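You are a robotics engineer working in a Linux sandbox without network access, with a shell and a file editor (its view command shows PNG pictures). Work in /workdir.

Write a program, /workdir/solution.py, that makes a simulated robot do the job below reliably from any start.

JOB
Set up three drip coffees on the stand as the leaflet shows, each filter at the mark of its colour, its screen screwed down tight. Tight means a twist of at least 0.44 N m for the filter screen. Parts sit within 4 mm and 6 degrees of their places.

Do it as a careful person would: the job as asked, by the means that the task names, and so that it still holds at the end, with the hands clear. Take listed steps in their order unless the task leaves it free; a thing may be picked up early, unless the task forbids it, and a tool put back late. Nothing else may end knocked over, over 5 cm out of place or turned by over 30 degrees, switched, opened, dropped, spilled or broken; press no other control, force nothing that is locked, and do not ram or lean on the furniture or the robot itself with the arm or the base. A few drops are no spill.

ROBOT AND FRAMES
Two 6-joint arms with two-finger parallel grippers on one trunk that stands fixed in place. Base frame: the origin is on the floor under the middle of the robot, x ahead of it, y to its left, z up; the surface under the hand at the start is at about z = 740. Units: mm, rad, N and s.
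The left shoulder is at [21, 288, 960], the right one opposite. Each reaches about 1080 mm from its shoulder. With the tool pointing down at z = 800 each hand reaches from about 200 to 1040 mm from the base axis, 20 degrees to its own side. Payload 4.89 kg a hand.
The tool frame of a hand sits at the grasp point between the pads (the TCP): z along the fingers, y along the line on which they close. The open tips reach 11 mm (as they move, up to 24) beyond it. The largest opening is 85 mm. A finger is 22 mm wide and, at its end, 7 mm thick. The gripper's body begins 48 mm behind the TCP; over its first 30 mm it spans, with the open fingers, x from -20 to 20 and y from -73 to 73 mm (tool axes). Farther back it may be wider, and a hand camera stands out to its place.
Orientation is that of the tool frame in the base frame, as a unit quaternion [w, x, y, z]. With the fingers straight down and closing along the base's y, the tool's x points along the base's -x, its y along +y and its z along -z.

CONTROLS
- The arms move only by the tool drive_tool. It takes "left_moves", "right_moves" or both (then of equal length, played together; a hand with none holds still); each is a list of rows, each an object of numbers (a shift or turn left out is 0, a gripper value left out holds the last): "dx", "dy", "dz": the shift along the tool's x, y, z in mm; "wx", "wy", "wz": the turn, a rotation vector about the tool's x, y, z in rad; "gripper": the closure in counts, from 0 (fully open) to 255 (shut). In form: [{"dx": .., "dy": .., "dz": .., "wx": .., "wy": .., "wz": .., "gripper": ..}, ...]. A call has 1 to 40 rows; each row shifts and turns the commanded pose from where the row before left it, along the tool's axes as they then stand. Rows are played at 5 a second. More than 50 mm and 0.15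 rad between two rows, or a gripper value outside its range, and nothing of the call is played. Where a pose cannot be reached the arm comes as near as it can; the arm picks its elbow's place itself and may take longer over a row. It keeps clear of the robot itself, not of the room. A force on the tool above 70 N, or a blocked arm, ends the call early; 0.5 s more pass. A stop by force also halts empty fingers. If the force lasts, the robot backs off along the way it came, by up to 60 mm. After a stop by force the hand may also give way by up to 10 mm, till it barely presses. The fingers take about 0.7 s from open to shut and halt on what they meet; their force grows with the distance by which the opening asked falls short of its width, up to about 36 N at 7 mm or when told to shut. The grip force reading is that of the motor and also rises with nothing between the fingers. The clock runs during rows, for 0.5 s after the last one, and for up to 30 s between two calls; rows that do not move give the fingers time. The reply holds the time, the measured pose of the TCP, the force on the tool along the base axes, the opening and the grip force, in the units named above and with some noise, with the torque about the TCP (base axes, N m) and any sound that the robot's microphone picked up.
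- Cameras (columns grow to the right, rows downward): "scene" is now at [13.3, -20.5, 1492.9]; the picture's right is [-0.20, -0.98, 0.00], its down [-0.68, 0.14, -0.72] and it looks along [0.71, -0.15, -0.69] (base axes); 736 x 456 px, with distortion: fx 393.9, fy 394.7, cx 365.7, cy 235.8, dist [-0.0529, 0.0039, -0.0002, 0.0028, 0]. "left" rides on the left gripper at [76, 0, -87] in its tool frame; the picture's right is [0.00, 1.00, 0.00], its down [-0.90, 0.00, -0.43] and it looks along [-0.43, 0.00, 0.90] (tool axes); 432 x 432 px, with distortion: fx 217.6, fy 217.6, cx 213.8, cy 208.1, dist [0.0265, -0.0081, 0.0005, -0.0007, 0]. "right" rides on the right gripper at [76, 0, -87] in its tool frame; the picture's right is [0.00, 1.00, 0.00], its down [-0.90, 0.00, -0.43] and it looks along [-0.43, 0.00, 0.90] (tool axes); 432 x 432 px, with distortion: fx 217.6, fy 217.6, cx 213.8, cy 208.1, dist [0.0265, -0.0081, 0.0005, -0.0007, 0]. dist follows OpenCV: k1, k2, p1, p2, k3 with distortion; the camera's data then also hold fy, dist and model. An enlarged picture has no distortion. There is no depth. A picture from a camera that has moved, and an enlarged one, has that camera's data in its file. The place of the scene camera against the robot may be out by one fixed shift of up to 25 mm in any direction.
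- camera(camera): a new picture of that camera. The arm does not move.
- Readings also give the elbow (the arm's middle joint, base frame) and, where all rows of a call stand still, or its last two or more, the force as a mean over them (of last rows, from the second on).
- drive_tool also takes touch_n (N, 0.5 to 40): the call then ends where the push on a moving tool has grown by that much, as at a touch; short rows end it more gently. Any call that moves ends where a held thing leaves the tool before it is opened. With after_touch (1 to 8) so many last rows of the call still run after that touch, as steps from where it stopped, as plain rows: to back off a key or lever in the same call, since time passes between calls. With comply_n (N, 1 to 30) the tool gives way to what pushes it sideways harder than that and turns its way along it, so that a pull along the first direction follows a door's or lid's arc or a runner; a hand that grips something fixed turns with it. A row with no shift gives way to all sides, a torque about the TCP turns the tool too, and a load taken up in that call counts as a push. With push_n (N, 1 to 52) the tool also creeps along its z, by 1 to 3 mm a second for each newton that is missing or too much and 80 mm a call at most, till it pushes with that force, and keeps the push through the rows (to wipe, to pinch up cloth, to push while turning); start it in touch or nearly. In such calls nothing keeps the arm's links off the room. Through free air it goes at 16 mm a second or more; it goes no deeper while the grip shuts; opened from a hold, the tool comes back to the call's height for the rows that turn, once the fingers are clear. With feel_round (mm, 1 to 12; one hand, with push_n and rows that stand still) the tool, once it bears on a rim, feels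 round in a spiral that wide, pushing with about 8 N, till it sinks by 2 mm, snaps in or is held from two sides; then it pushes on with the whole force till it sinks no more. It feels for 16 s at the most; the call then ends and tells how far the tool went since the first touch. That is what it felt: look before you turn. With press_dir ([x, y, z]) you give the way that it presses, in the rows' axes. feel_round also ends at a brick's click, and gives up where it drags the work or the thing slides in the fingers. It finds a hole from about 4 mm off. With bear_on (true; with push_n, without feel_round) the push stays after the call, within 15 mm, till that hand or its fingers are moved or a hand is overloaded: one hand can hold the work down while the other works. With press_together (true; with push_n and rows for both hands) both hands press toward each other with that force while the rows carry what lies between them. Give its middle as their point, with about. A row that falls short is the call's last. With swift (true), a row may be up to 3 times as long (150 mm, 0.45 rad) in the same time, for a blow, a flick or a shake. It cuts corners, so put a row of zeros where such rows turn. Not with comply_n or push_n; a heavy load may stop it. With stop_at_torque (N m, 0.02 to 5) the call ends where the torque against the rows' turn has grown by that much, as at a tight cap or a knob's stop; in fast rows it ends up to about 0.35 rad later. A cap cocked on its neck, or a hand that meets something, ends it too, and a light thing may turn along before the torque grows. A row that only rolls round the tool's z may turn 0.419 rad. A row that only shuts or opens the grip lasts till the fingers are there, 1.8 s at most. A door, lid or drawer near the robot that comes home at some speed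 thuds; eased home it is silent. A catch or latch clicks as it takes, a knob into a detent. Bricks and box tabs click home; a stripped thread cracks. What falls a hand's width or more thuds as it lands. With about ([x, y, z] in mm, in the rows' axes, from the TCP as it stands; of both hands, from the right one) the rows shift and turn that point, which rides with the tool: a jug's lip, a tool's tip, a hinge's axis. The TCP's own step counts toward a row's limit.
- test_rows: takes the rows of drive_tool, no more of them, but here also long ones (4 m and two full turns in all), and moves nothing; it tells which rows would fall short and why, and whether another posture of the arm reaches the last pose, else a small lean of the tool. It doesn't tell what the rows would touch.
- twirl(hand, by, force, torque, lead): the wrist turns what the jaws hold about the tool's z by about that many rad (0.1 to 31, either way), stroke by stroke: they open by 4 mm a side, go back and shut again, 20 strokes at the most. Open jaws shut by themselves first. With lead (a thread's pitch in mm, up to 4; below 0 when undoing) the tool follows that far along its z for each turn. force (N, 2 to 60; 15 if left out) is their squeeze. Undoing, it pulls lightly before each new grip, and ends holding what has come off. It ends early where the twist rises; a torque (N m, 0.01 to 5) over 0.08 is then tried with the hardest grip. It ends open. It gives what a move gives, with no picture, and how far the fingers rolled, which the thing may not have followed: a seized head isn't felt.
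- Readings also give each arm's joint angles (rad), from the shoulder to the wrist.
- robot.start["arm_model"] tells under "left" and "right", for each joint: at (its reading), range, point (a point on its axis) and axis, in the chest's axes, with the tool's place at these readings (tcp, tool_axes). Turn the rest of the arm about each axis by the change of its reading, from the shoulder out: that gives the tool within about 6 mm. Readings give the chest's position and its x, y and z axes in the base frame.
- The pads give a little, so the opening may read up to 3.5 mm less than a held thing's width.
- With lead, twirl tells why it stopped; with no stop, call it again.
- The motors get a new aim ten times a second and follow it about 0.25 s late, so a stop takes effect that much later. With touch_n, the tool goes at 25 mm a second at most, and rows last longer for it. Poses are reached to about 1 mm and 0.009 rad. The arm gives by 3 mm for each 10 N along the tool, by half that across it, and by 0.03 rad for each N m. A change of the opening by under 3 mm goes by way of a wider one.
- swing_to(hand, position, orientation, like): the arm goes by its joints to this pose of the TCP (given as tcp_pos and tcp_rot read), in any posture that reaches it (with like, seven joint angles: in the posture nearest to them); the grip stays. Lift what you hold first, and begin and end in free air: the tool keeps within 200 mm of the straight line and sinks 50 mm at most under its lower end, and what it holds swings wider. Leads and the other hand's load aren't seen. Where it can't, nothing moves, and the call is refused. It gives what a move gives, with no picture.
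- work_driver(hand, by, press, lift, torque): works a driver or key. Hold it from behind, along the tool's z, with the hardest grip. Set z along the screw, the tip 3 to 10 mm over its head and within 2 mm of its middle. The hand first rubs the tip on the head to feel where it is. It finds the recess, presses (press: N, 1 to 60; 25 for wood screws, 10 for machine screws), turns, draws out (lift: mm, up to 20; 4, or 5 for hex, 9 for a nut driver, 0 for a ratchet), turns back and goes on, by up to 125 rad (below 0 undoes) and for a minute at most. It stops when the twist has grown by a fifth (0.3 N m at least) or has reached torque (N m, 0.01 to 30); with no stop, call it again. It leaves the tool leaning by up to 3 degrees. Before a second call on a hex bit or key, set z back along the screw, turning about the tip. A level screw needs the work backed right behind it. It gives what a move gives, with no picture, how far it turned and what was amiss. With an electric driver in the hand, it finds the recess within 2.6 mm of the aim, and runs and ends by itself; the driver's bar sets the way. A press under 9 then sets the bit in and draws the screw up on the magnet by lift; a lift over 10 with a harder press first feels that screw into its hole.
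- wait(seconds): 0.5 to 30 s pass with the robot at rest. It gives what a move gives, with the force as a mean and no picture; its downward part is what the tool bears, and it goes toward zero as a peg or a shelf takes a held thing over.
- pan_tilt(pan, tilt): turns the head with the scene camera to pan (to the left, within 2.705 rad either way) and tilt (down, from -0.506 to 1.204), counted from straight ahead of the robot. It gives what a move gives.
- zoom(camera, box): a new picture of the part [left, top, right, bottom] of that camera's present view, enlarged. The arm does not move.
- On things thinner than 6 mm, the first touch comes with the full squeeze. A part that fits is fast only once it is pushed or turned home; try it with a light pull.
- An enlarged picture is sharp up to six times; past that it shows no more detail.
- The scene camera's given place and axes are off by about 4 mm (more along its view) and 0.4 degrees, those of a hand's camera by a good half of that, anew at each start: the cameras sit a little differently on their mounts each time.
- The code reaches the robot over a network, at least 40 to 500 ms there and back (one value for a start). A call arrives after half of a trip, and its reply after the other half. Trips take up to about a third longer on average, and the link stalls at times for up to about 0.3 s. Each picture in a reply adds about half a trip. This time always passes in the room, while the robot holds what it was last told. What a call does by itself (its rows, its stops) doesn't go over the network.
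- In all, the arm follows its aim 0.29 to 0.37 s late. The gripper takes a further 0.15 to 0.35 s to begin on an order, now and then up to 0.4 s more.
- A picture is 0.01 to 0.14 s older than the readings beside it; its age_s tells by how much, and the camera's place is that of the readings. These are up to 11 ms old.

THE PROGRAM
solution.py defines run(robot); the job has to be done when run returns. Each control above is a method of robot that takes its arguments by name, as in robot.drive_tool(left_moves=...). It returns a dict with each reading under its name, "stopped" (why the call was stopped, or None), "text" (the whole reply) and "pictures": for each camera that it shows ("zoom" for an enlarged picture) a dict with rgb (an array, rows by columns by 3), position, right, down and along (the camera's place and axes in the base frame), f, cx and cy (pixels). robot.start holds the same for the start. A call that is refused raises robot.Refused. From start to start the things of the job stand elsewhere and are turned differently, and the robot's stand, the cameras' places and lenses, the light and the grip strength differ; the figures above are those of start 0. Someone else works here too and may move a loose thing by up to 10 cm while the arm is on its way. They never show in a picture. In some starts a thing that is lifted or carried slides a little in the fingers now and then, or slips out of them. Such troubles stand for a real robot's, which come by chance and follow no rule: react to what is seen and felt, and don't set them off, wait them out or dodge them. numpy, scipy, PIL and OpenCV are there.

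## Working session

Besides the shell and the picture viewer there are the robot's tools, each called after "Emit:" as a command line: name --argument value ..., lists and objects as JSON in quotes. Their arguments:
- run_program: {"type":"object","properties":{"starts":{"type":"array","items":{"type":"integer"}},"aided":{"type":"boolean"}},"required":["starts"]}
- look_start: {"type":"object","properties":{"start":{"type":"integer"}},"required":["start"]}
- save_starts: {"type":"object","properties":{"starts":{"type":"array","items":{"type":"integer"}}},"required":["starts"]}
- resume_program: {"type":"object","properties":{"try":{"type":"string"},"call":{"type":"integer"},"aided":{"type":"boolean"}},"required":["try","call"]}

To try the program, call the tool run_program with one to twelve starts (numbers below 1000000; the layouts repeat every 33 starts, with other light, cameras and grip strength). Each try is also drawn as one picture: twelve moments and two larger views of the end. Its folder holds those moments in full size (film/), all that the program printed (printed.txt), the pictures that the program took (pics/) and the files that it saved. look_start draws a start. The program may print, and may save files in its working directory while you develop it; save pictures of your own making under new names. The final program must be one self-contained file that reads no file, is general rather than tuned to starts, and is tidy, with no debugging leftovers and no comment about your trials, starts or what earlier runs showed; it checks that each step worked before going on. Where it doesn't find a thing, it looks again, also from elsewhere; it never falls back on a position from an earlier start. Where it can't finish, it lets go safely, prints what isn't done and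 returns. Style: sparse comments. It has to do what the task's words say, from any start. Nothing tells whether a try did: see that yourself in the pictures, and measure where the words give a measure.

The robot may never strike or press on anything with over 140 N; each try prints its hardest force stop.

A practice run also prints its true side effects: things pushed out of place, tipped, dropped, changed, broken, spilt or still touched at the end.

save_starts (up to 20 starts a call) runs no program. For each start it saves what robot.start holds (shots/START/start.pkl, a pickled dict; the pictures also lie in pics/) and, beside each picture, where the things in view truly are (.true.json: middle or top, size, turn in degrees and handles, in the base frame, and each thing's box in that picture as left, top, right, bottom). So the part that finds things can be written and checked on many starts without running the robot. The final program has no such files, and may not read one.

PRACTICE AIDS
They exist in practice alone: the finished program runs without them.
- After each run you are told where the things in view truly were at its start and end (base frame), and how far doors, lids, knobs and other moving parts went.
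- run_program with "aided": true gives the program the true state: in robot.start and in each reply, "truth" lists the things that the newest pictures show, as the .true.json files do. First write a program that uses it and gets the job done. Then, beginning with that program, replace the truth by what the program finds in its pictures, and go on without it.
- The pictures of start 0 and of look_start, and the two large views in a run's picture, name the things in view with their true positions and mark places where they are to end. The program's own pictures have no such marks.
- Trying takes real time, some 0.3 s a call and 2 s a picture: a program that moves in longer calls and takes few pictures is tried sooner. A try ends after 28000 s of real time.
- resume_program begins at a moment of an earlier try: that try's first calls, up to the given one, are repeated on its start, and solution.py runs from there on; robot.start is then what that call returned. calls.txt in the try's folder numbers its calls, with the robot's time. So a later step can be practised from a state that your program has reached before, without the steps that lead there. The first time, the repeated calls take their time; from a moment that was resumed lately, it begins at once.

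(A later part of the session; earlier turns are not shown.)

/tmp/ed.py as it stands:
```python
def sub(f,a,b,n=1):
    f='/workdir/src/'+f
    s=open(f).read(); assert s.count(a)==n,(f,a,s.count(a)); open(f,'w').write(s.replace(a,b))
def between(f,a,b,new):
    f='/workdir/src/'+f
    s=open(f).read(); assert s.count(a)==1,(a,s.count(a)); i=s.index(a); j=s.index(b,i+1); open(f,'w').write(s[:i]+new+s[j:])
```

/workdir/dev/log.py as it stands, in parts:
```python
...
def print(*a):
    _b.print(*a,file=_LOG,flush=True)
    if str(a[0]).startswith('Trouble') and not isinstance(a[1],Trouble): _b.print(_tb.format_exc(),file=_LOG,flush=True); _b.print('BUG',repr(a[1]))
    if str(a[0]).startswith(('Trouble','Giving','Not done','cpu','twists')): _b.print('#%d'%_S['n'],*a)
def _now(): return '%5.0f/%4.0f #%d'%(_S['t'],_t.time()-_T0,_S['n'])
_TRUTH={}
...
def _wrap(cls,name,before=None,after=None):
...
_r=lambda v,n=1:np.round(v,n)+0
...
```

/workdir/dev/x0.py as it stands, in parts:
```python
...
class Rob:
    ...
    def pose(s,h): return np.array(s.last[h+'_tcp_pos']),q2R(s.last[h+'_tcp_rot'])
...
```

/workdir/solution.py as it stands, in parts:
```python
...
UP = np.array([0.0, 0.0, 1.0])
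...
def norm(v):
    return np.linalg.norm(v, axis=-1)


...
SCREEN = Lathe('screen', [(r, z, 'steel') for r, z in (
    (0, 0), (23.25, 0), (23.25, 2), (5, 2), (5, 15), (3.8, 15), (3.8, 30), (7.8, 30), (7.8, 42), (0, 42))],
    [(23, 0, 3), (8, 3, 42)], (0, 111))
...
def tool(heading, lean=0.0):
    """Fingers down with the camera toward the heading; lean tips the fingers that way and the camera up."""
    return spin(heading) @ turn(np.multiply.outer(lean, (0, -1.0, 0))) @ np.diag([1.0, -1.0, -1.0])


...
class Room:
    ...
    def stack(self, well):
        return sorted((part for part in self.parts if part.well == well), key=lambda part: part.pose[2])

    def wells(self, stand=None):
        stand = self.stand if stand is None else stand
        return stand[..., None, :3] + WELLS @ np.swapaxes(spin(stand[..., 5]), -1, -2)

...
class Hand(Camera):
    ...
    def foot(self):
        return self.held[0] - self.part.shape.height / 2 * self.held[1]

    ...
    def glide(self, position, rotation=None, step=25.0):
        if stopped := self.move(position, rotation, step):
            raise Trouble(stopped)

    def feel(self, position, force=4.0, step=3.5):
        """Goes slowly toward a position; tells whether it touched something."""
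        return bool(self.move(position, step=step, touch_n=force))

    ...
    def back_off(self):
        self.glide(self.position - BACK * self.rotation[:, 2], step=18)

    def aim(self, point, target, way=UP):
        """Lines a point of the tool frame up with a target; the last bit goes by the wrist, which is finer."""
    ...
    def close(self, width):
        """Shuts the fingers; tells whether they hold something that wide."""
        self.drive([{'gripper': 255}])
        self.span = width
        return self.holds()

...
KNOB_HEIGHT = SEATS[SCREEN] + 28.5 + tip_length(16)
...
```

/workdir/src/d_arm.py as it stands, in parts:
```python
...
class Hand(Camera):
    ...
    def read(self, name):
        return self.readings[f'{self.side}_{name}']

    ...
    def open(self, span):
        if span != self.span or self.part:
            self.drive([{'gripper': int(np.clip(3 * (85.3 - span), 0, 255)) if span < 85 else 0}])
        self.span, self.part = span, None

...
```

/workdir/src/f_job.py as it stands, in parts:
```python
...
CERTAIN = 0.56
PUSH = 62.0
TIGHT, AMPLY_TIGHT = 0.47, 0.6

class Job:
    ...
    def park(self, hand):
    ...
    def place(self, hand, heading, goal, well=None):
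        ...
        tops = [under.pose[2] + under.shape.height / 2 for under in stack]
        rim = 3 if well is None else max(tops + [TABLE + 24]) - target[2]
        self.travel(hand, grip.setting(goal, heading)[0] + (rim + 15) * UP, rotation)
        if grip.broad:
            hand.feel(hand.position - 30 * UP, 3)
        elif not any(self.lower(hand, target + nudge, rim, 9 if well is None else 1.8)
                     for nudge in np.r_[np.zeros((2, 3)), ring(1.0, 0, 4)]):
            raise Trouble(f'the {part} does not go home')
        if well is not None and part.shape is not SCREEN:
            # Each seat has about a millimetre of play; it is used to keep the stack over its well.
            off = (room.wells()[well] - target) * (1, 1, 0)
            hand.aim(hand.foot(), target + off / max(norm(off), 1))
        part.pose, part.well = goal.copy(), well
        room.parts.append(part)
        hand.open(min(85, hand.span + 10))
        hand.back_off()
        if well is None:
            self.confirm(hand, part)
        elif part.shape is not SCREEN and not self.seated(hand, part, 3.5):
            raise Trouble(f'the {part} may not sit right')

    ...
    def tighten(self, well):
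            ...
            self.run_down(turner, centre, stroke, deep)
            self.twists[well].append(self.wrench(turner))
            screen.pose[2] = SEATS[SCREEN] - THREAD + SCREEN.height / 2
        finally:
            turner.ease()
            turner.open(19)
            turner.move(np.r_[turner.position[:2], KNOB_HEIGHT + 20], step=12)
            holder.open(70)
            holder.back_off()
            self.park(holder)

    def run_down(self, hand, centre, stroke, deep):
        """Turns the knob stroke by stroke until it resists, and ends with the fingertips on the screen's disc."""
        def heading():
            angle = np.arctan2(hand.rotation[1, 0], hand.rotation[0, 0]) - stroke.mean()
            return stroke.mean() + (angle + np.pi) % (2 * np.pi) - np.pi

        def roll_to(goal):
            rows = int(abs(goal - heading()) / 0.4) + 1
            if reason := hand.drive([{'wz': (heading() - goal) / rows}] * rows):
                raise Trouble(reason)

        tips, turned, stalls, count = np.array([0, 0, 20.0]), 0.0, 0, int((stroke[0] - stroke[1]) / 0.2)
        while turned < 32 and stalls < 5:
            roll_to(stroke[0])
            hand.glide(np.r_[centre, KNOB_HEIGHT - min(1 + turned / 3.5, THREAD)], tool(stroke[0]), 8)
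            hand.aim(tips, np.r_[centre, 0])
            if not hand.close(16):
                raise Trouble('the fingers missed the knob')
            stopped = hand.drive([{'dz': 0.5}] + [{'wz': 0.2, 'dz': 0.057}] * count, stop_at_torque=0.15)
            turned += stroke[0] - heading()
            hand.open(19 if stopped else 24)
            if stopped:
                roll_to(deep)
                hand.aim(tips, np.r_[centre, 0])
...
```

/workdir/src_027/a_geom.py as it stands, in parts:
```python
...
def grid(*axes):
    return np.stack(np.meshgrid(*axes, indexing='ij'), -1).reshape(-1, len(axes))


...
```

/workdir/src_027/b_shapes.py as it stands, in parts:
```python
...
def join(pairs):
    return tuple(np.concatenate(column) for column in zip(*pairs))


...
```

```bash
cd /workdir && grep -n "PLACE .* lid" -A17 runs/026_start38/log.txt | cut -c1-170; grep -n "the stand is not where" -B12 runs/02[3-6]_start*/log.txt | cut -c1-200 | head -60; cat /tmp/ed.py build.sh
```

```text
387: 1079/2222 #651 PLACE red lid [ 881.5 -120.9  889. ] 0 head 90
388-  #653 refine HELD red lid 0.61 [ 882.9 -165.8  947.2] moved [-0.5 -0.6 -0.1] tilt 1.7 truth d=[-0.1 -0.8  0.2] tilt 1
389-    held [ 1.  -0.5 30.1] [ -1.1  -1.2 -57.3] open 17.7
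390-  #654 refine STANDING cup 0.91 [ 879.6 -120.7  852.3] moved [-2.   0.3  0.3] tilt 0.1 truth d=[-0.4  0.3  0.3] tilt 0
391-  #654 refine LOOSE cup 0.91 [ 879.5 -120.7  852.5] moved [-2.   0.3  0.5] tilt 0.1 truth d=[-0.5  0.3  0.5] tilt 0
392-  #656 refine HELD red lid 0.60 [ 880.7 -117.3  921.5] moved [0.1 0.1 0. ] tilt 1.7 truth d=[-0.3 -0.3 -0.5] tilt 0
393-    held [ 1.1 -0.4 30.1] [ -1.3  -1.2 -57.3] open 17.7
394-    aim [-0.19  0.07]
395-    #659 feel right False short [-1.3  0.3 -1.1] F [0.5, -0.1, 0.7]
396-    aim [-0.16 -0.27]
397-    #663 feel right True short [ 0.1  0.1 10.4] F [0.2, 0.2, 1.2]
398-  #665 refine HELD red lid 0.62 [ 880.1 -120.3  918.9] moved [0.5 0.8 0. ] tilt 3.2 truth d=[ 0.1 -0.3 -0.1] tilt 2
399-    held [ 1.9  0.1 30.1] [ -4.2   0.1 -57.1] open 17.7
400-    aim [-0.46 -0.52]
401-    #672 feel right False short [ 0.1  0.  -0.1] F [0.0, -0.3, -0.3]
402-    aim [ 0.44 -0.52]
403-    #678 feel right True short [ 1.  -1.2  4.8] F [-0.5, -0.6, 1.0]
404-    aim [-0.65 -0.53]
--
413: 1134/2311 #694 PLACE gold lid [ 787.1 -123.2  889. ] 1 head 75
414-  #696 refine HELD gold lid 0.61 [ 774.1 -164.2  949.1] moved [-0.1 -0.1  0. ] tilt 2.4 truth d=[-0.9 -0.2  0.1] tilt 1
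415-    held [ 2.1 -0.1 29. ] [ -2.   -0.8 -57.3] open 17.9
416-  #697 refine STANDING cup 0.87 [ 785.1 -124.   852.5] moved [-2.  -0.8  0.5] tilt 0.1 truth d=[0.1 0.  0.5] tilt 0
417-  #697 refine LOOSE cup 0.88 [ 785.1 -124.   852.6] moved [-2.  -0.8  0.6] tilt 0.1 truth d=[0.1 0.  0.6] tilt 0
418-  #700 refine HELD gold lid 0.61 [ 785.7 -121.2  920.7] moved [-0.2  0.2 -0.7] tilt 3.3 truth d=[-0.3 -1.2 -1.3] tilt 0
419-    held [ 2.2 -0.4 29.7] [ -3.1  -1.3 -57.2] open 17.9
420-    aim [0.06 0.31]
421-    #705 feel right False short [ 0.  -0.7 -2.6] F [0.1, -0.6, 0.7]
422-    aim [ 0.01 -0.29]
423-    #710 feel right True short [0.6 1.1 5. ] F [0.2, -0.5, -1.1]
424-    aim [0.54 0.28]
425-  #718 refine STANDING gold lid 0.80 [ 788.9 -123.5  889. ] moved [3.8 0.4 0. ] tilt 0.2 truth d=[-0.1 -0.5  0. ] tilt 0
426-  #718 refine LOOSE gold lid 0.81 [ 789.  -123.4  889.3] moved [3.9 0.5 0.3] tilt 0.4 truth d=[ 0.  -0.4  0.3] tilt 0
427-  NOT SEATED
428-Trouble: the gold lid may not sit right
429- 1169/2385 #725 stand [ 785.24 -114.52   -3.11] ['red', 'gold', 'blue'] table [641.67 -68.29   0.  ] leaflet [1082.67, -55.36, -0.01] boards [[868.59, 245.79, 0.0], [
430-  truth []
--
453: 1210/2443 #741 PLACE blue lid [ 693.5 -126.1  889. ] 2 head 60
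454-  #743 refine HELD blue lid 0.51 [ 662.7 -176.4  951.9] moved [0.1 0.1 0.3] tilt 1.4 truth d=[-0.3 -0.4  0.9] tilt 0
455-    held [-5.7  0.1 29.3] [ 18.9   0.9 -54.1] open 17.5
456-  #744 refine STANDING cup 0.94 [ 692.8 -127.7  852.6] moved [-0.8 -1.6  0.6] tilt 0.1 truth d=[-0.2  0.3  0.6] tilt 0
457-  #744 refine LOOSE cup 0.95 [ 692.8 -127.7  852.7] moved [-0.8 -1.6  0.7] tilt 0.1 truth d=[-0.2  0.3  0.7] tilt 0
458-  #746 refine HELD blue lid 0.51 [ 692.7 -128.1  922.9] moved [-0.1  0.   0.2] tilt 1.2 truth d=[-0.3 -0.1  0.9] tilt 0
459-    held [-5.6 -0.1 29.1] [ 18.4   1.  -54.3] open 17.5
460-    aim [-0.42 -0.63]
461-    #753 feel right False short [ 0.3 -0.1  1.1] F [0.6, -0.4, -0.3]
462-    aim [0.38 0.47]
463-    #759 feel right True short [-0.6 -0.9  6.4] F [-0.2, 0.6, 1.6]
464-    aim [0.7  0.53]
465-  #767 refine STANDING blue lid 0.82 [ 691.5 -127.   889.6] moved [-1.3  0.7  0.6] tilt 0.3 truth d=[-0.5 -0.   0.6] tilt 0
466-  #767 refine LOOSE blue lid 0.84 [ 691.5 -127.   889.8] moved [-1.3  0.8  0.8] tilt 0.4 truth d=[-0.5  0.   0.8] tilt 0
467- 1241/2517 #767 REVIEW
468-  #769 refine STANDING red lid 0.83 [ 879.8 -118.1  888.7] moved [-0.1  0.1 -0.3] tilt 0.4 truth d=[-0.2 -0.1 -0.3] tilt 0
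469-  #769 refine LOOSE red lid 0.84 [ 879.8 -118.2  888.9] moved [-0.2  0.  -0.1] tilt 0.9 truth d=[-0.2 -0.2 -0.1] tilt 0
470-  #771 refine STANDING gold lid 0.78 [ 789.2 -122.5  889. ] moved [0.6 0.1 0. ] tilt 0.5 truth d=[ 0.2  0.5 -0. ] tilt 0
runs/023_start2/log.txt-1-    7/  48 #7 stand [ 812.43 -176.04    4.71] ['red', 'gold', 'blue'] table [ 581.52 -176.05    0.  ] leaflet [999.2, -183.13, 0.19] boards [[805.36, 139.29, 0.02], [803.24, 
runs/023_start2/log.txt-2-  truth [('milk glass', [671.0, 254.0, 780.0], 14)]
runs/023_start2/log.txt-3-  mount [-1.17  1.38  0.36] [-0.05 -0.11 -0.12] stand [ 824.74 -170.  ] 269.99 4 truth d=[-0.3  0.   0. ] tilt 0
runs/023_start2/log.txt-4-  mount [ 0.32 -1.53  0.59] [-0.16 -0.1   0.74] stand [ 824.78 -170.43] 269.52 4 truth d=[-0.2 -0.4  0. ] tilt 0
runs/023_start2/log.txt-5-   88/ 137 #29 SEARCH
runs/023_start2/log.txt-6-   88/ 137 #29 stand [ 824.76 -170.21    4.71] ['red', 'gold', 'blue'] table [ 593.85 -170.22    0.  ] leaflet [1011.52, -177.3, 0.19] boards [[817.69, 145.12, 0.02], [815.57
runs/023_start2/log.txt-7-  truth [('milk glass', [671.0, 254.0, 780.0], 14)]
runs/023_start2/log.txt-8-  loose [('red lid', [634.0, -510.0, 762.0], 1), ('screen', [795.0, -599.0, 766.0], 1), ('screen', [893.0, -352.0, 766.0], 0), ('screen', [802.0, -524.0, 766.0], 1), ('gold s
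runs/023_start2/log.txt-9-   88/ 137 #29 BRING [ 824.76 -170.21  752.      0.      0.      4.71]
runs/023_start2/log.txt-10-  stand_move 15 [-10.   0.   0.   0.   0.   0.] []
runs/023_start2/log.txt-11-  #32 stand [ 825.27 -170.39  752.      0.      0.      4.7 ] truth d=[ 0.3 -0.4  0. ] tilt 0
runs/023_start2/log.txt-12-    #34 feel right True short [-0.4  0.6  8.1] F [0.4, 0.4, 1.2]
runs/023_start2/log.txt:13:Trouble: the stand is not where it was
--
runs/024_start0/log.txt-3-  truth [('milk glass', [957.0, 295.0, 781.0], 14), ('red drip saucer', [673.0, 214.0, 756.0], 20), ('blue filter cup', [949.0, -348.0, 772.0], 17)]
runs/024_start0/log.txt-4-  mount [-1.42 -1.39  4.68] [0.   0.27 0.56] stand [ 816.33 -193.41] -0.49 4 truth d=[-0.7 -0.4  0. ] tilt 0
runs/024_start0/log.txt-5-  mount [-2.76  0.41 -0.89] [ 0.05  0.26 -0.05] stand [ 816.38 -193.43] 0.05 4 truth d=[-0.6 -0.4  0. ] tilt 0
runs/024_start0/log.txt-6-   83/ 200 #26 SEARCH
runs/024_start0/log.txt-7-   83/ 200 #26 REVIEW
runs/024_start0/log.txt-8-   83/ 200 #26 stand [ 8.1636e+02 -1.9342e+02 -1.0000e-02] ['red', 'gold', 'blue'] table [ 592.14 -121.66    0.  ] leaflet [1019.78, -156.11, 0.16] boards [[801.82, 197.12, -
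runs/024_start0/log.txt-9-  truth [('milk glass', [957.0, 295.0, 781.0], 14), ('red drip saucer', [673.0, 214.0, 756.0], 20), ('blue filter cup', [949.0, -348.0, 772.0], 17)]
runs/024_start0/log.txt-10-  loose [('blue lid', [899.0, -66.0, 763.0], 2), ('red lid', [629.0, -300.0, 763.0], 2), ('gold saucer', [688.0, -25.0, 754.0], 1), ('screen', [828.0, -660.0, 766.0], 0), ('
runs/024_start0/log.txt-11-   83/ 200 #26 BRING [ 8.1636e+02 -1.9342e+02  7.5200e+02  0.0000e+00  0.0000e+00 -1.0000e-02]
runs/024_start0/log.txt-12-  stand_move 15 [-20.    10.     0.     0.     0.     0.16] []
runs/024_start0/log.txt-13-  #29 stand [ 816.87 -193.6   752.      0.      0.      0.  ] truth d=[-0.1 -0.6 -0. ] tilt 0
runs/024_start0/log.txt-14-    #31 feel right True short [ 0.6 -0.2  9.3] F [0.0, -1.0, 0.8]
runs/024_start0/log.txt:15:Trouble: the stand is not where it was
--
runs/024_start1/log.txt-3-  truth [('blue filter lid', [718.0, -300.0, 763.0], 14)]
runs/024_start1/log.txt-4-  mount [ 0.22 -0.82  1.8 ] [ 0.14  0.07 -0.2 ] stand [826.92 -66.52] 39.33 4 truth d=[-0.1  0.5  0. ] tilt 0
runs/024_start1/log.txt-5-  mount [0.56 1.4  2.88] [-0.13 -0.18  0.12] stand [826.36 -66.62] 39.08 4 truth d=[-0.6  0.4  0. ] tilt 0
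runs/024_start1/log.txt-6-   72/ 176 #25 SEARCH
runs/024_start1/log.txt-7-   72/ 176 #25 REVIEW
runs/024_start1/log.txt-8-   72/ 176 #25 stand [ 8.2664e+02 -6.6570e+01  6.9000e-01] ['red', 'gold', 'blue'] table [659.19 -62.79   0.  ] leaflet [1041.65, -62.26, -0.03] boards [[867.35, 245.03, 0.01
runs/024_start1/log.txt-9-  truth [('blue filter lid', [718.0, -300.0, 763.0], 14)]
runs/024_start1/log.txt-10-  loose [('blue lid', [718.0, -298.0, 762.0], 13), ('gold saucer', [904.0, 136.0, 754.0], 1), ('screen', [860.0, -380.0, 766.0], 1), ('screen', [834.0, -319.0, 766.0], 1), (
runs/024_start1/log.txt-11-   72/ 176 #25 BRING [ 8.2664e+02 -6.6570e+01  7.5200e+02  0.0000e+00  0.0000e+00  6.9000e-01]
runs/024_start1/log.txt-12-  stand_move 15 [-50.     0.     0.     0.     0.     0.16] []
runs/024_start1/log.txt-13-  #28 stand [ 8.2603e+02 -6.7000e+01  7.5200e+02  0.0000e+00  0.0000e+00  6.8000e-01] truth d=[-1. -0.  0.] tilt 0
runs/024_start1/log.txt-14-    #30 feel right True short [-1.6 -0.7  7.4] F [0.1, -0.3, 1.1]
runs/024_start1/log.txt:15:Trouble: the stand is not where it was
def sub(f,a,b,n=1):
    f='/workdir/src/'+f
    s=open(f).read(); assert s.count(a)==n,(f,a,s.count(a)); open(f,'w').write(s.replace(a,b))
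def between(f,a,b,new):
    f='/workdir/src/'+f
    s=open(f).read(); assert s.count(a)==1,(a,s.count(a)); i=s.index(a); j=s.index(b,i+1); open(f,'w').write(s[:i]+new+s[j:])
#!/bin/bash
cd /workdir; cat src/[a-y]_*.py > solution.py; if [ -n "$1" ]; then cat "$@" >> solution.py; fi; python -c "import ast;ast.parse(open('solution.py').read())"
```

```bash
cd /workdir && export OMP_NUM_THREADS=1 OPENBLAS_NUM_THREADS=1 && cat > dev/twist.py <<'E'
"""True advance of the screen against the cup while the wrist twist rises."""
import re,sys,glob,numpy as np
import matplotlib; matplotlib.use('Agg')
import matplotlib.pyplot as plt
seqs=[]
for f in sys.argv[1:]:
    cur=None
    for l in open(f):
        if 'TIGHTEN' in l: cur=[]; stall=None
        m=re.match(r"\s+#(\d+) tw (\w+) (\S+) (\S+) \[(.*?)\] \[(.*?)\] (\S+) hd (\S+) \((\[.*\]), (\d+)\)",l)
        if m and cur is not None:
            y=dict(eval(m[9])); z=float(m[6].split(',')[2]); F=eval('['+m[5]+']')
            if z<880 and len(y)==2: cur.append((y['een']-y['cup'],float(m[3]),float(m[4]),np.hypot(*F[:2]),F[2]))
        if l.startswith('  twist') and cur:
            a=np.array(cur); a[:,0]=-((a[:,0]-a[0,0]+180)%360-180); seqs.append((f,a)); cur=None
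fig,ax=plt.subplots(1,2,figsize=(13,6))
out=[]
for f,a in seqs:
    ax[0].plot(a[:,0],a[:,1],lw=.5)
    adv=a[:,0].max(); i=np.flatnonzero(a[:,0]>=adv-1)[0]
    out.append((adv,a[max(i-1,0):i+2,1].mean(),np.convolve(a[:,1],np.ones(3)/3,'valid').max(),a[:,3].max(),len(a)))
o=np.array(out); ax[1].scatter(o[:,0],o[:,1],label='at end of advance'); ax[1].scatter(o[:,0],o[:,2],label='best'); ax[1].legend(); ax[0].grid(); ax[1].grid()
plt.savefig('pics/twist.png',dpi=80)
for k in np.argsort(o[:,1])[:10]: print(seqs[k][0],np.round(o[k],2))
print(len(o),np.percentile(o,[0,10,50,90,100],axis=0).round(2))
E
python3 dev/twist.py runs/02[4-6]_start*/log.txt
```

```text
Traceback (most recent call last):
  File "/workdir/dev/twist.py", line 3, in <module>
    import matplotlib; matplotlib.use('Agg')
    ^^^^^^^^^^^^^^^^^
ModuleNotFoundError: No module named 'matplotlib'
```

```bash
cd /workdir && export OMP_NUM_THREADS=1 OPENBLAS_NUM_THREADS=1 && python3 - <<'E'
s=open('dev/twist.py').read()
s=s.replace("import matplotlib; matplotlib.use('Agg')\nimport matplotlib.pyplot as plt\n","").replace("fig,ax=plt.subplots(1,2,figsize=(13,6))\n","").replace("    ax[0].plot(a[:,0],a[:,1],lw=.5)\n","")
i=s.index("o=np.array(out);"); j=s.index("for k in np.argsort")
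s=s[:i]+"""o=np.array(out)
A=np.concatenate([a[:np.flatnonzero(a[:,0]>=a[:,0].max()-1)[0]+1] for f,a in seqs])
for lo in range(0,30,3):
    t=A[(A[:,0]>=lo)&(A[:,0]<lo+3),1]
    if len(t): print('advance',lo,lo+3,len(t),np.percentile(t,[10,50,90]).round(2))
"""+s[j:]
open('dev/twist.py','w').write(s)
E
python3 dev/twist.py runs/02[4-6]_start*/log.txt
```

```text
advance 0 3 380 [-0.03  0.02  0.28]
advance 3 6 120 [0.08 0.35 0.42]
advance 6 9 140 [0.24 0.42 0.5 ]
advance 9 12 253 [0.35 0.48 0.55]
advance 12 15 196 [0.4  0.5  0.62]
advance 15 18 66 [0.34 0.5  0.57]
advance 18 21 49 [0.4  0.48 0.56]
advance 21 24 25 [0.47 0.53 0.61]
advance 24 27 41 [0.45 0.5  0.63]
advance 27 30 8 [0.52 0.6  0.66]
runs/026_start37/log.txt [13.    0.37  0.58 16.16 25.  ]
runs/026_start47/log.txt [20.    0.43  0.6  10.89 25.  ]
runs/025_start8/log.txt [13.    0.45  0.57 13.18 25.  ]
runs/025_start11/log.txt [13.    0.45  0.61 21.29 49.  ]
runs/025_start13/log.txt [20.    0.45  0.66 14.09 19.  ]
runs/025_start43/log.txt [22.    0.46  0.58 19.24 25.  ]
runs/024_start0/log.txt [18.    0.46  0.62 20.93 25.  ]
runs/026_start47/log.txt [14.    0.46  0.63 11.67 25.  ]
runs/024_start19/log.txt [13.    0.47  0.64 12.6  25.  ]
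runs/024_start14/log.txt [20.    0.47  0.62 12.05 25.  ]
105 [[11.    0.37  0.53  7.79  8.  ]
 [13.    0.47  0.56  9.91 11.  ]
 [16.    0.55  0.6  12.63 23.  ]
 [25.6   0.65  0.65 18.47 50.  ]
 [32.    0.7   0.68 21.61 50.  ]]
```

```bash
cd /workdir && export OMP_NUM_THREADS=1 OPENBLAS_NUM_THREADS=1 && cat >> dev/twist.py <<'E'
np.set_printoptions(linewidth=250,suppress=True)
for k in list(np.argsort(o[:,1])[:7])+list(np.argsort(o[:,1])[-2:]):
    f,a=seqs[k]; print(f)
    for name,c,sc in (('adv',0,1),('twist',1,100),('hold',2,-100),('lat',3,1),('push',4,1)): print('  %5s'%name,' '.join('%3.0f'%(v*sc) for v in a[:50,c]))
E
python3 dev/twist.py runs/02[4-6]_start*/log.txt | tail -54
```

```text
runs/026_start37/log.txt
    adv  -0  -0  -0   2   5   6   9  10  11  11  11  11  11  12  11  11  12  12  13  12  13  13  13  12  12
  twist  -2  -2  -4  28  34  38  50  47  44  43  43  42  37  34  39  48  61  55  58  56  52  43  51  49  61
   hold  -4  -3  -3  19  29  37  47  39  35  38  39  33  27  31  33  29  23  26  25  28  31  29  31  32  39
    lat   1   3   6  10   9   8   7  10   8   9   8   7  10   9   8   8  10   9  12  12  13  14  14  16  16
   push  12  25  40  47  52  54  59  60  61  62  61  62  61  60  60  63  63  61  62  60  60  63  62  60  63
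runs/026_start47/log.txt
    adv  -0  -0  -0   2   5   8  11  13  15  17  18  19  19  19  20  20  20  20  19  19  19  19  19  20  19
  twist   0  -3   1  26  37  42  49  45  48  42  40  46  42  46  53  50  51  51  49  48  47  49  61  60  59
   hold   2  -1  -3  19  28  35  43  49  47  43  45  44  45  45  48  50  55  51  50  47  44  46  50  51  52
    lat   4   6   8   9  10   9  10   9   9  10   8   8   7   5   6   6   6   6   5   8   8   8   8  10  11
   push  14  28  38  48  55  56  58  60  60  60  62  62  62  62  61  61  61  61  61  63  62  63  62  61  63
runs/025_start8/log.txt
    adv  -0  -0  -0   2   5   7   9  11  11  12  12  12  12  12  12  12  12  12  12  12  12  12  12  12  13
  twist   7   5   5  31  39  46  49  51  47  46  41  42  38  45  50  55  50  50  50  49  43  42  48  57  65
   hold   3   4   2  19  32  42  43  47  46  47  47  46  42  44  50  49  53  53  53  43  42  39  43  49  56
    lat   2   6  10  13  10  11  12  11   7   9   7   6   7   6   6   7   8   7   9   7   8   8   9  11  11
   push  21  33  45  50  55  57  60  60  61  59  62  62  62  60  60  61  61  62  65  61  62  64  61  63  61
runs/025_start11/log.txt
    adv  -0  -0  -0   1   2   4   5   7   9  10  10  11  11  11  11  11  11  11  11  11  11  11  11  11  11  11  11  11  11  11  11  11  11  11  12  12  12  12  12  12  12  12  12  12  12  13  12  13  12
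  twist  -2  -4  -8  22  23  35  37  46  51  52  47  44  43  43  41  34  40  45  55  56  55  54  52  49  55   2   3   3  28  29  30  33  35  39  49  48  48  46  48  44  44  44  42  49  58  55  63  59  62
   hold  -2  -9 -10   9  17  23  32  35  38  40  47  45  37  37  39  37  29  31  36  40  43  41  35  40  37   2  -3   4  21  29  26  30  32  33  40  49  50  44  45  43  40  40  34  42  46  46  48  46  49
    lat   4   6   8   9  11  10  12   9   9   9   9  10  10  10  12  13  14  16  13  14  14  15  18  21  21   4   7  10  10  11  14  10  11   9   7  10  10  11  10   9  12  13  14  12  15  16  19  17  18
   push  14  24  34  45  51  56  58  59  60  58  62  60  62  62  62  61  61  62  61  61  62  62  64  63  62  14  28  40  46  52  56  57  59  60  59  61  62  62  62  62  61  62  63  63  63  62  62  63  64
runs/025_start13/log.txt
    adv  -0   1  -0   3   6   9  12  15  19  19  19  19  19  19  20  20  19  19  19
  twist  -2  -2   2  27  31  33  50  50  40  46  62  50  45  50  46  47  64  68  66
   hold   6   4 -15  19  20  13  42  43  12  21  83  44  22  31  52  19  76  56  57
    lat   1   4   4   8   8   9  10  10  10  10  10  12  12  12  13  13  11  13  14
   push  12  24  36  45  51  56  60  60  60  60  60  61  62  62  61  61  61  61  62
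runs/025_start43/log.txt
    adv  -0  -0  -0   3   6   9  12  15  18  20  22  22  22  22  22  22  22  21  21  22  22  22  22  22  22
  twist   5   6   8  25  34  38  46  49  49  50  43  44  44  43  40  40  42  52  56  58  54  61  59  52  59
   hold   2  -0  -1  18  25  24  28  28  29  31  28  35  33  36  36  36  36  42  43  43  40  49  46  38  40
    lat   5   7  12  10  11  13  13  14  14  12  13  12  10  12  12  12  11  12  14  14  16  16  19  18  19
   push  15  28  44  51  56  60  59  61  62  62  61  62  60  60  64  61  61  60  62  63  63  61  64  62  60
runs/024_start0/log.txt
    adv  -0  -0  -0   2   4   7  10  12  14  16  17  18  18  18  18  18  18  18  18  18  18  18  18  18  18
  twist   3   5   3  32  31  42  50  43  48  45  50  43  39  47  53  62  60  54  56  58  55  56  59  64  62
   hold  -3   4   9  14  24  29  35  33  26  43  42  39  39  55  35  44  55  45  42  63  46  54  46  48  28
    lat   3   7   9  13  11  11  13  12  13  12  13  13  14  15  15  15  17  14  16  18  18  18  18  21  20
   push  11  24  39  47  52  55  59  59  60  60  61  60  60  62  63  63  63  59  61  62  62  62  62  62  62
runs/026_start39/log.txt
    adv  -0  -1  -1   3   6   9  12  16  18  22  23  26
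  twist  -1   1   4   3  11  17  33  42  49  60  68  69
   hold  -2   3   3  10  11  11  28  38  46  54  62  71
    lat   1   5   6   7   7   5   6   8   9   7   8   7
   push  12  24  36  46  51  56  58  60  62  60  60  60
runs/025_start4/log.txt
    adv  -0  -0  -0   2   5   7  10  12
  twist   0  -3   4  38  50  60  66  73
   hold  -5  -1  -2  27  41  50  64  68
    lat   3   2   5   7   9   7   9   8
   push  13  26  38  47  55  57  57  60
```

```bash
cd /workdir && python3 - <<'E'
import sys; sys.path.insert(0,'/tmp')
from ed import *
sub('f_job.py',"""        if well is not None and part.shape is not SCREEN:
            # Each seat has about a millimetre of play; it is used to keep the stack over its well.
            off = (room.wells()[well] - target) * (1, 1, 0)
            hand.aim(hand.foot(), target + off / max(norm(off), 1))
""","")
sub('f_job.py',"""            holder.back_off()
            self.park(holder)

""","""            holder.back_off()
            self.park(holder)
        self.centre(turner, well, deep)

    def centre(self, hand, well, heading):
        \"\"\"The seats have play. Two crosswise grips on the knob bring the cup back over the middle of its well.\"\"\"
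        axis = self.room.wells()[well, :2]
        hand.open(30)
        hand.glide(np.r_[axis, KNOB_HEIGHT + 12], tool(heading - 1.4))
        if not hand.feel(hand.position - 12 * UP):
            for angle in (heading - 1.4, heading):
                hand.glide(np.r_[axis, KNOB_HEIGHT], tool(angle))
                hand.aim(TIPS, np.r_[axis, 0])
                hand.close(16)
                hand.open(30)
            for part in self.room.stack(well)[2:]:
                part.pose[:2] = axis
        hand.glide(np.r_[axis, KNOB_HEIGHT + 20])

""")
sub('f_job.py',"tips, turned, stalls, count = np.array([0, 0, 20.0]), 0.0, 0, int(","turned, stalls, count = 0.0, 0, int(")
sub('f_job.py',"hand.aim(tips, np.r_[centre, 0])","hand.aim(TIPS, np.r_[centre, 0])",2)
sub('f_job.py',"PUSH = 62.0\n","TIPS = np.array([0, 0, 20.0])\nPUSH = 62.0\n")
E
cat >> dev/log.py <<'E'
def _stk(j,w):
    a=j.room.wells()[w,:2]
    return [(t['name'][-3:],_r(np.array(t['centre'][:2])-a).tolist(),t['centre'][2],t['tilt']) for t in _TRUTH.get('last') or [] if norm(np.array(t['centre'][:2])-a)<12 and 'stand' not in t['name']],_TRUTH.get('n')
_wrap(Job,'centre',before=lambda j,h,w,hd:print(_now(),'CENTRE',w,_stk(j,w)),after=lambda r,j,h,w,hd:print('  centred',_stk(j,w)))
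E
./build.sh dev/log.py && grep -n "def centre" -B12 -A18 solution.py
```

```text
1664-            self.run_down(turner, centre, stroke, deep)
1665-            self.twists[well].append(self.wrench(turner))
1666-            screen.pose[2] = SEATS[SCREEN] - THREAD + SCREEN.height / 2
1667-        finally:
1668-            turner.ease()
1669-            turner.open(19)
1670-            turner.move(np.r_[turner.position[:2], KNOB_HEIGHT + 20], step=12)
1671-            holder.open(70)
1672-            holder.back_off()
1673-            self.park(holder)
1674-        self.centre(turner, well, deep)
1675-
1676:    def centre(self, hand, well, heading):
1677-        """The seats have play. Two crosswise grips on the knob bring the cup back over the middle of its well."""
1678-        axis = self.room.wells()[well, :2]
1679-        hand.open(30)
1680-        hand.glide(np.r_[axis, KNOB_HEIGHT + 12], tool(heading - 1.4))
1681-        if not hand.feel(hand.position - 12 * UP):
1682-            for angle in (heading - 1.4, heading):
1683-                hand.glide(np.r_[axis, KNOB_HEIGHT], tool(angle))
1684-                hand.aim(TIPS, np.r_[axis, 0])
1685-                hand.close(16)
1686-                hand.open(30)
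1687-            for part in self.room.stack(well)[2:]:
1688-                part.pose[:2] = axis
1689-        hand.glide(np.r_[axis, KNOB_HEIGHT + 20])
1690-
1691-    def run_down(self, hand, centre, stroke, deep):
1692-        """Turns the knob stroke by stroke until it resists, and ends with the fingertips on the screen's disc."""
1693-        def heading():
1694-            angle = np.arctan2(hand.rotation[1, 0], hand.rotation[0, 0]) - stroke.mean()
```

```bash
cd /workdir && python3 - <<'E'
import sys; sys.path.insert(0,'/tmp')
from ed import *
between('f_job.py',"        self.centre(turner, well, deep)\n","    def run_down(",'''        self.recentre(turner, well, deep)

    def recentre(self, hand, well, heading):
        """The seats have play. Two crosswise grips on the knob bring the cup back over the middle of its well."""
        place = np.r_[self.room.wells()[well, :2], KNOB_HEIGHT + 1]
        hand.open(30)
        hand.glide(place + 12 * UP, tool(heading - 1.4))
        if not hand.feel(place):
            for angle in (heading - 1.4, heading):
                hand.glide(place, tool(angle))
                hand.aim(TIPS, place)
                hand.close(16)
                hand.open(30)
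            for part in self.room.stack(well)[2:]:
                part.pose[:2] = place[:2]
        hand.glide(place + 19 * UP)

''')
E
sed -i "s/_wrap(Job,'centre'/_wrap(Job,'recentre'/" dev/log.py && ./build.sh dev/log.py && cp -r src src_028 && export OMP_NUM_THREADS=1 OPENBLAS_NUM_THREADS=1 && sed -n 1,200p dev/sim.py | head -80; ls runs/026_start34/room.pkl
```

```text
"""Whole job in the kinematic mock with perfect sight."""
import sys; sys.path.insert(0,'/workdir/dev')
import mock
from mock import *
V=[0]
def say(*a):
    if V[0]: print(*a,flush=True)
class Bot2(Bot):
    job=None; low=[]
    def rd(s):
        d=super().rd()
        for k in SIDES: d[k+'_ft_force']=[0,0,0]; d[k+'_opening']=50
        return d
    def zoom(s,**k): s.calls+=1; return None
def setup(f):
    b=Bot2(); j=Job(b); j.room=load_room(f); j.begun=True; j.log=[]
    j.look_round=lambda:[j.park(h) for h in j.hands.values()]
    j.note_parts=lambda *a:None; j.confirm=lambda *a:None; j.seated=lambda *a:True; j.inspect=lambda *a:None; j.sight_stand=lambda *a:None
    for h in j.hands.values():
        h.picture=lambda *a:None; h.holds=lambda:True
        def feel(p,force=4,step=3.5,h=h):
            name=sys._getframe(1).f_code.co_name
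            if name=='lower' and step==1.6:
                L=sys._getframe(1).f_locals; h.move(p+(L['leeway']+3)*UP); return True
            if name=='bring_stand' and force==8: h.move(p+5*UP); return True
            h.move(p); return False
        h.feel=feel
    j.run_down=lambda h,c,st,deep:(h.glide(np.r_[c,KNOB_HEIGHT]),h.drive([{'wz':(st[0]-deep)/20}]*20),h.glide(np.r_[c,DISC_HEIGHT]))
    j.wrench=lambda *a:0.56
    for n in ('carry','bring_stand','tighten','make_way','put_right'):
        def w(*a,f=getattr(j,n),n=n):
            t=time.time()
            if n=='carry':
                p=a[1][0]; j.log.append('%s%s:%.0f'%(a[0].shape.name[:2],'*' if len(a)<4 else '',p[0])); say('carry',a[0],np.round(a[0].pose[:3]),'->',np.round(a[2][:3]),'%.1f'%p[0],p[1],np.round(np.degrees([p[2].lean,p[3],p[4]])))
            elif n=='tighten':
                p=screwing_plan(j.room,a[0]); j.log.append('T:%.0f'%(p[0] if p else -1))
            else: j.log.append(n)
            s0=j.room.stand.copy(); r=f(*a)
            if n=='bring_stand': d=j.room.stand-s0; j.log.append('(%.0f,%.0f,%.0f)'%(d[0],d[1],np.degrees(d[5])))
            return r
        setattr(j,n,w)
    return b,j
if __name__=='__main__':
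    V[0]='-v' in sys.argv
    for f in [a for a in sys.argv[1:] if a[0]!='-']:
        b,j=setup(f); t=time.time()
        j.work(); j.leave(); j.report()
        print(f.split('/')[1],'%.0fs cpu, robot %.0f s'%(time.time()-t,b.rd()['t']),' '.join(j.log),flush=True)
runs/026_start34/room.pkl
```

```bash
cd /workdir && export OMP_NUM_THREADS=1 OPENBLAS_NUM_THREADS=1 && timeout 500 python3 dev/sim.py runs/026_start3[4679]/room.pkl 2>&1 | cut -c1-260
```

```text
Well 1 is set up, its screen tightened with 0.56 N m.
Well 2 is set up, its screen tightened with 0.56 N m.
Well 3 is set up, its screen tightened with 0.56 N m.
026_start34 9s cpu, robot 537 s bring_stand (-40,-10,9) gl:4 gl:5 gl:8 sa:4 sa:5 sa:6 cu:5 cu:8 cu:7 sc:5 T:14 sc:4 T:11 sc:4 T:11 li:5 li:4 li:3
Well 1 is set up, its screen tightened with 0.56 N m.
Well 2 is set up, its screen tightened with 0.56 N m.
Well 3 is set up, its screen tightened with 0.56 N m.
026_start36 8s cpu, robot 576 s gl:6 gl:7 gl:6 sa:8 sa:6 sa:5 cu:5 cu:4 cu:5 sc:5 T:16 sc:4 T:16 sc:4 T:-1 make_way li*:3 T:11 li:7 li:5 li:4
Well 1 is set up, its screen tightened with 0.56 N m.
Well 2 is set up, its screen tightened with 0.56 N m.
Well 3 is set up, its screen tightened with 0.56 N m.
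026_start37 7s cpu, robot 531 s gl:8 gl:4 gl:6 sa:7 sa:6 sa:6 cu:5 cu:4 cu:3 sc:4 T:12 sc:4 T:11 sc:4 T:12 li:4 li:7 li:3
Well 1 is set up, its screen tightened with 0.56 N m.
Well 2 is set up, its screen tightened with 0.56 N m.
Well 3 is set up, its screen tightened with 0.56 N m.
026_start39 8s cpu, robot 582 s gl:6 gl:4 gl:4 sa:8 sa:6 sa:5 cu:5 cu:4 cu:4 sc:5 T:12 sc:4 T:-1 make_way li*:3 T:11 sc:4 T:11 li:5 li:4 li:4
```

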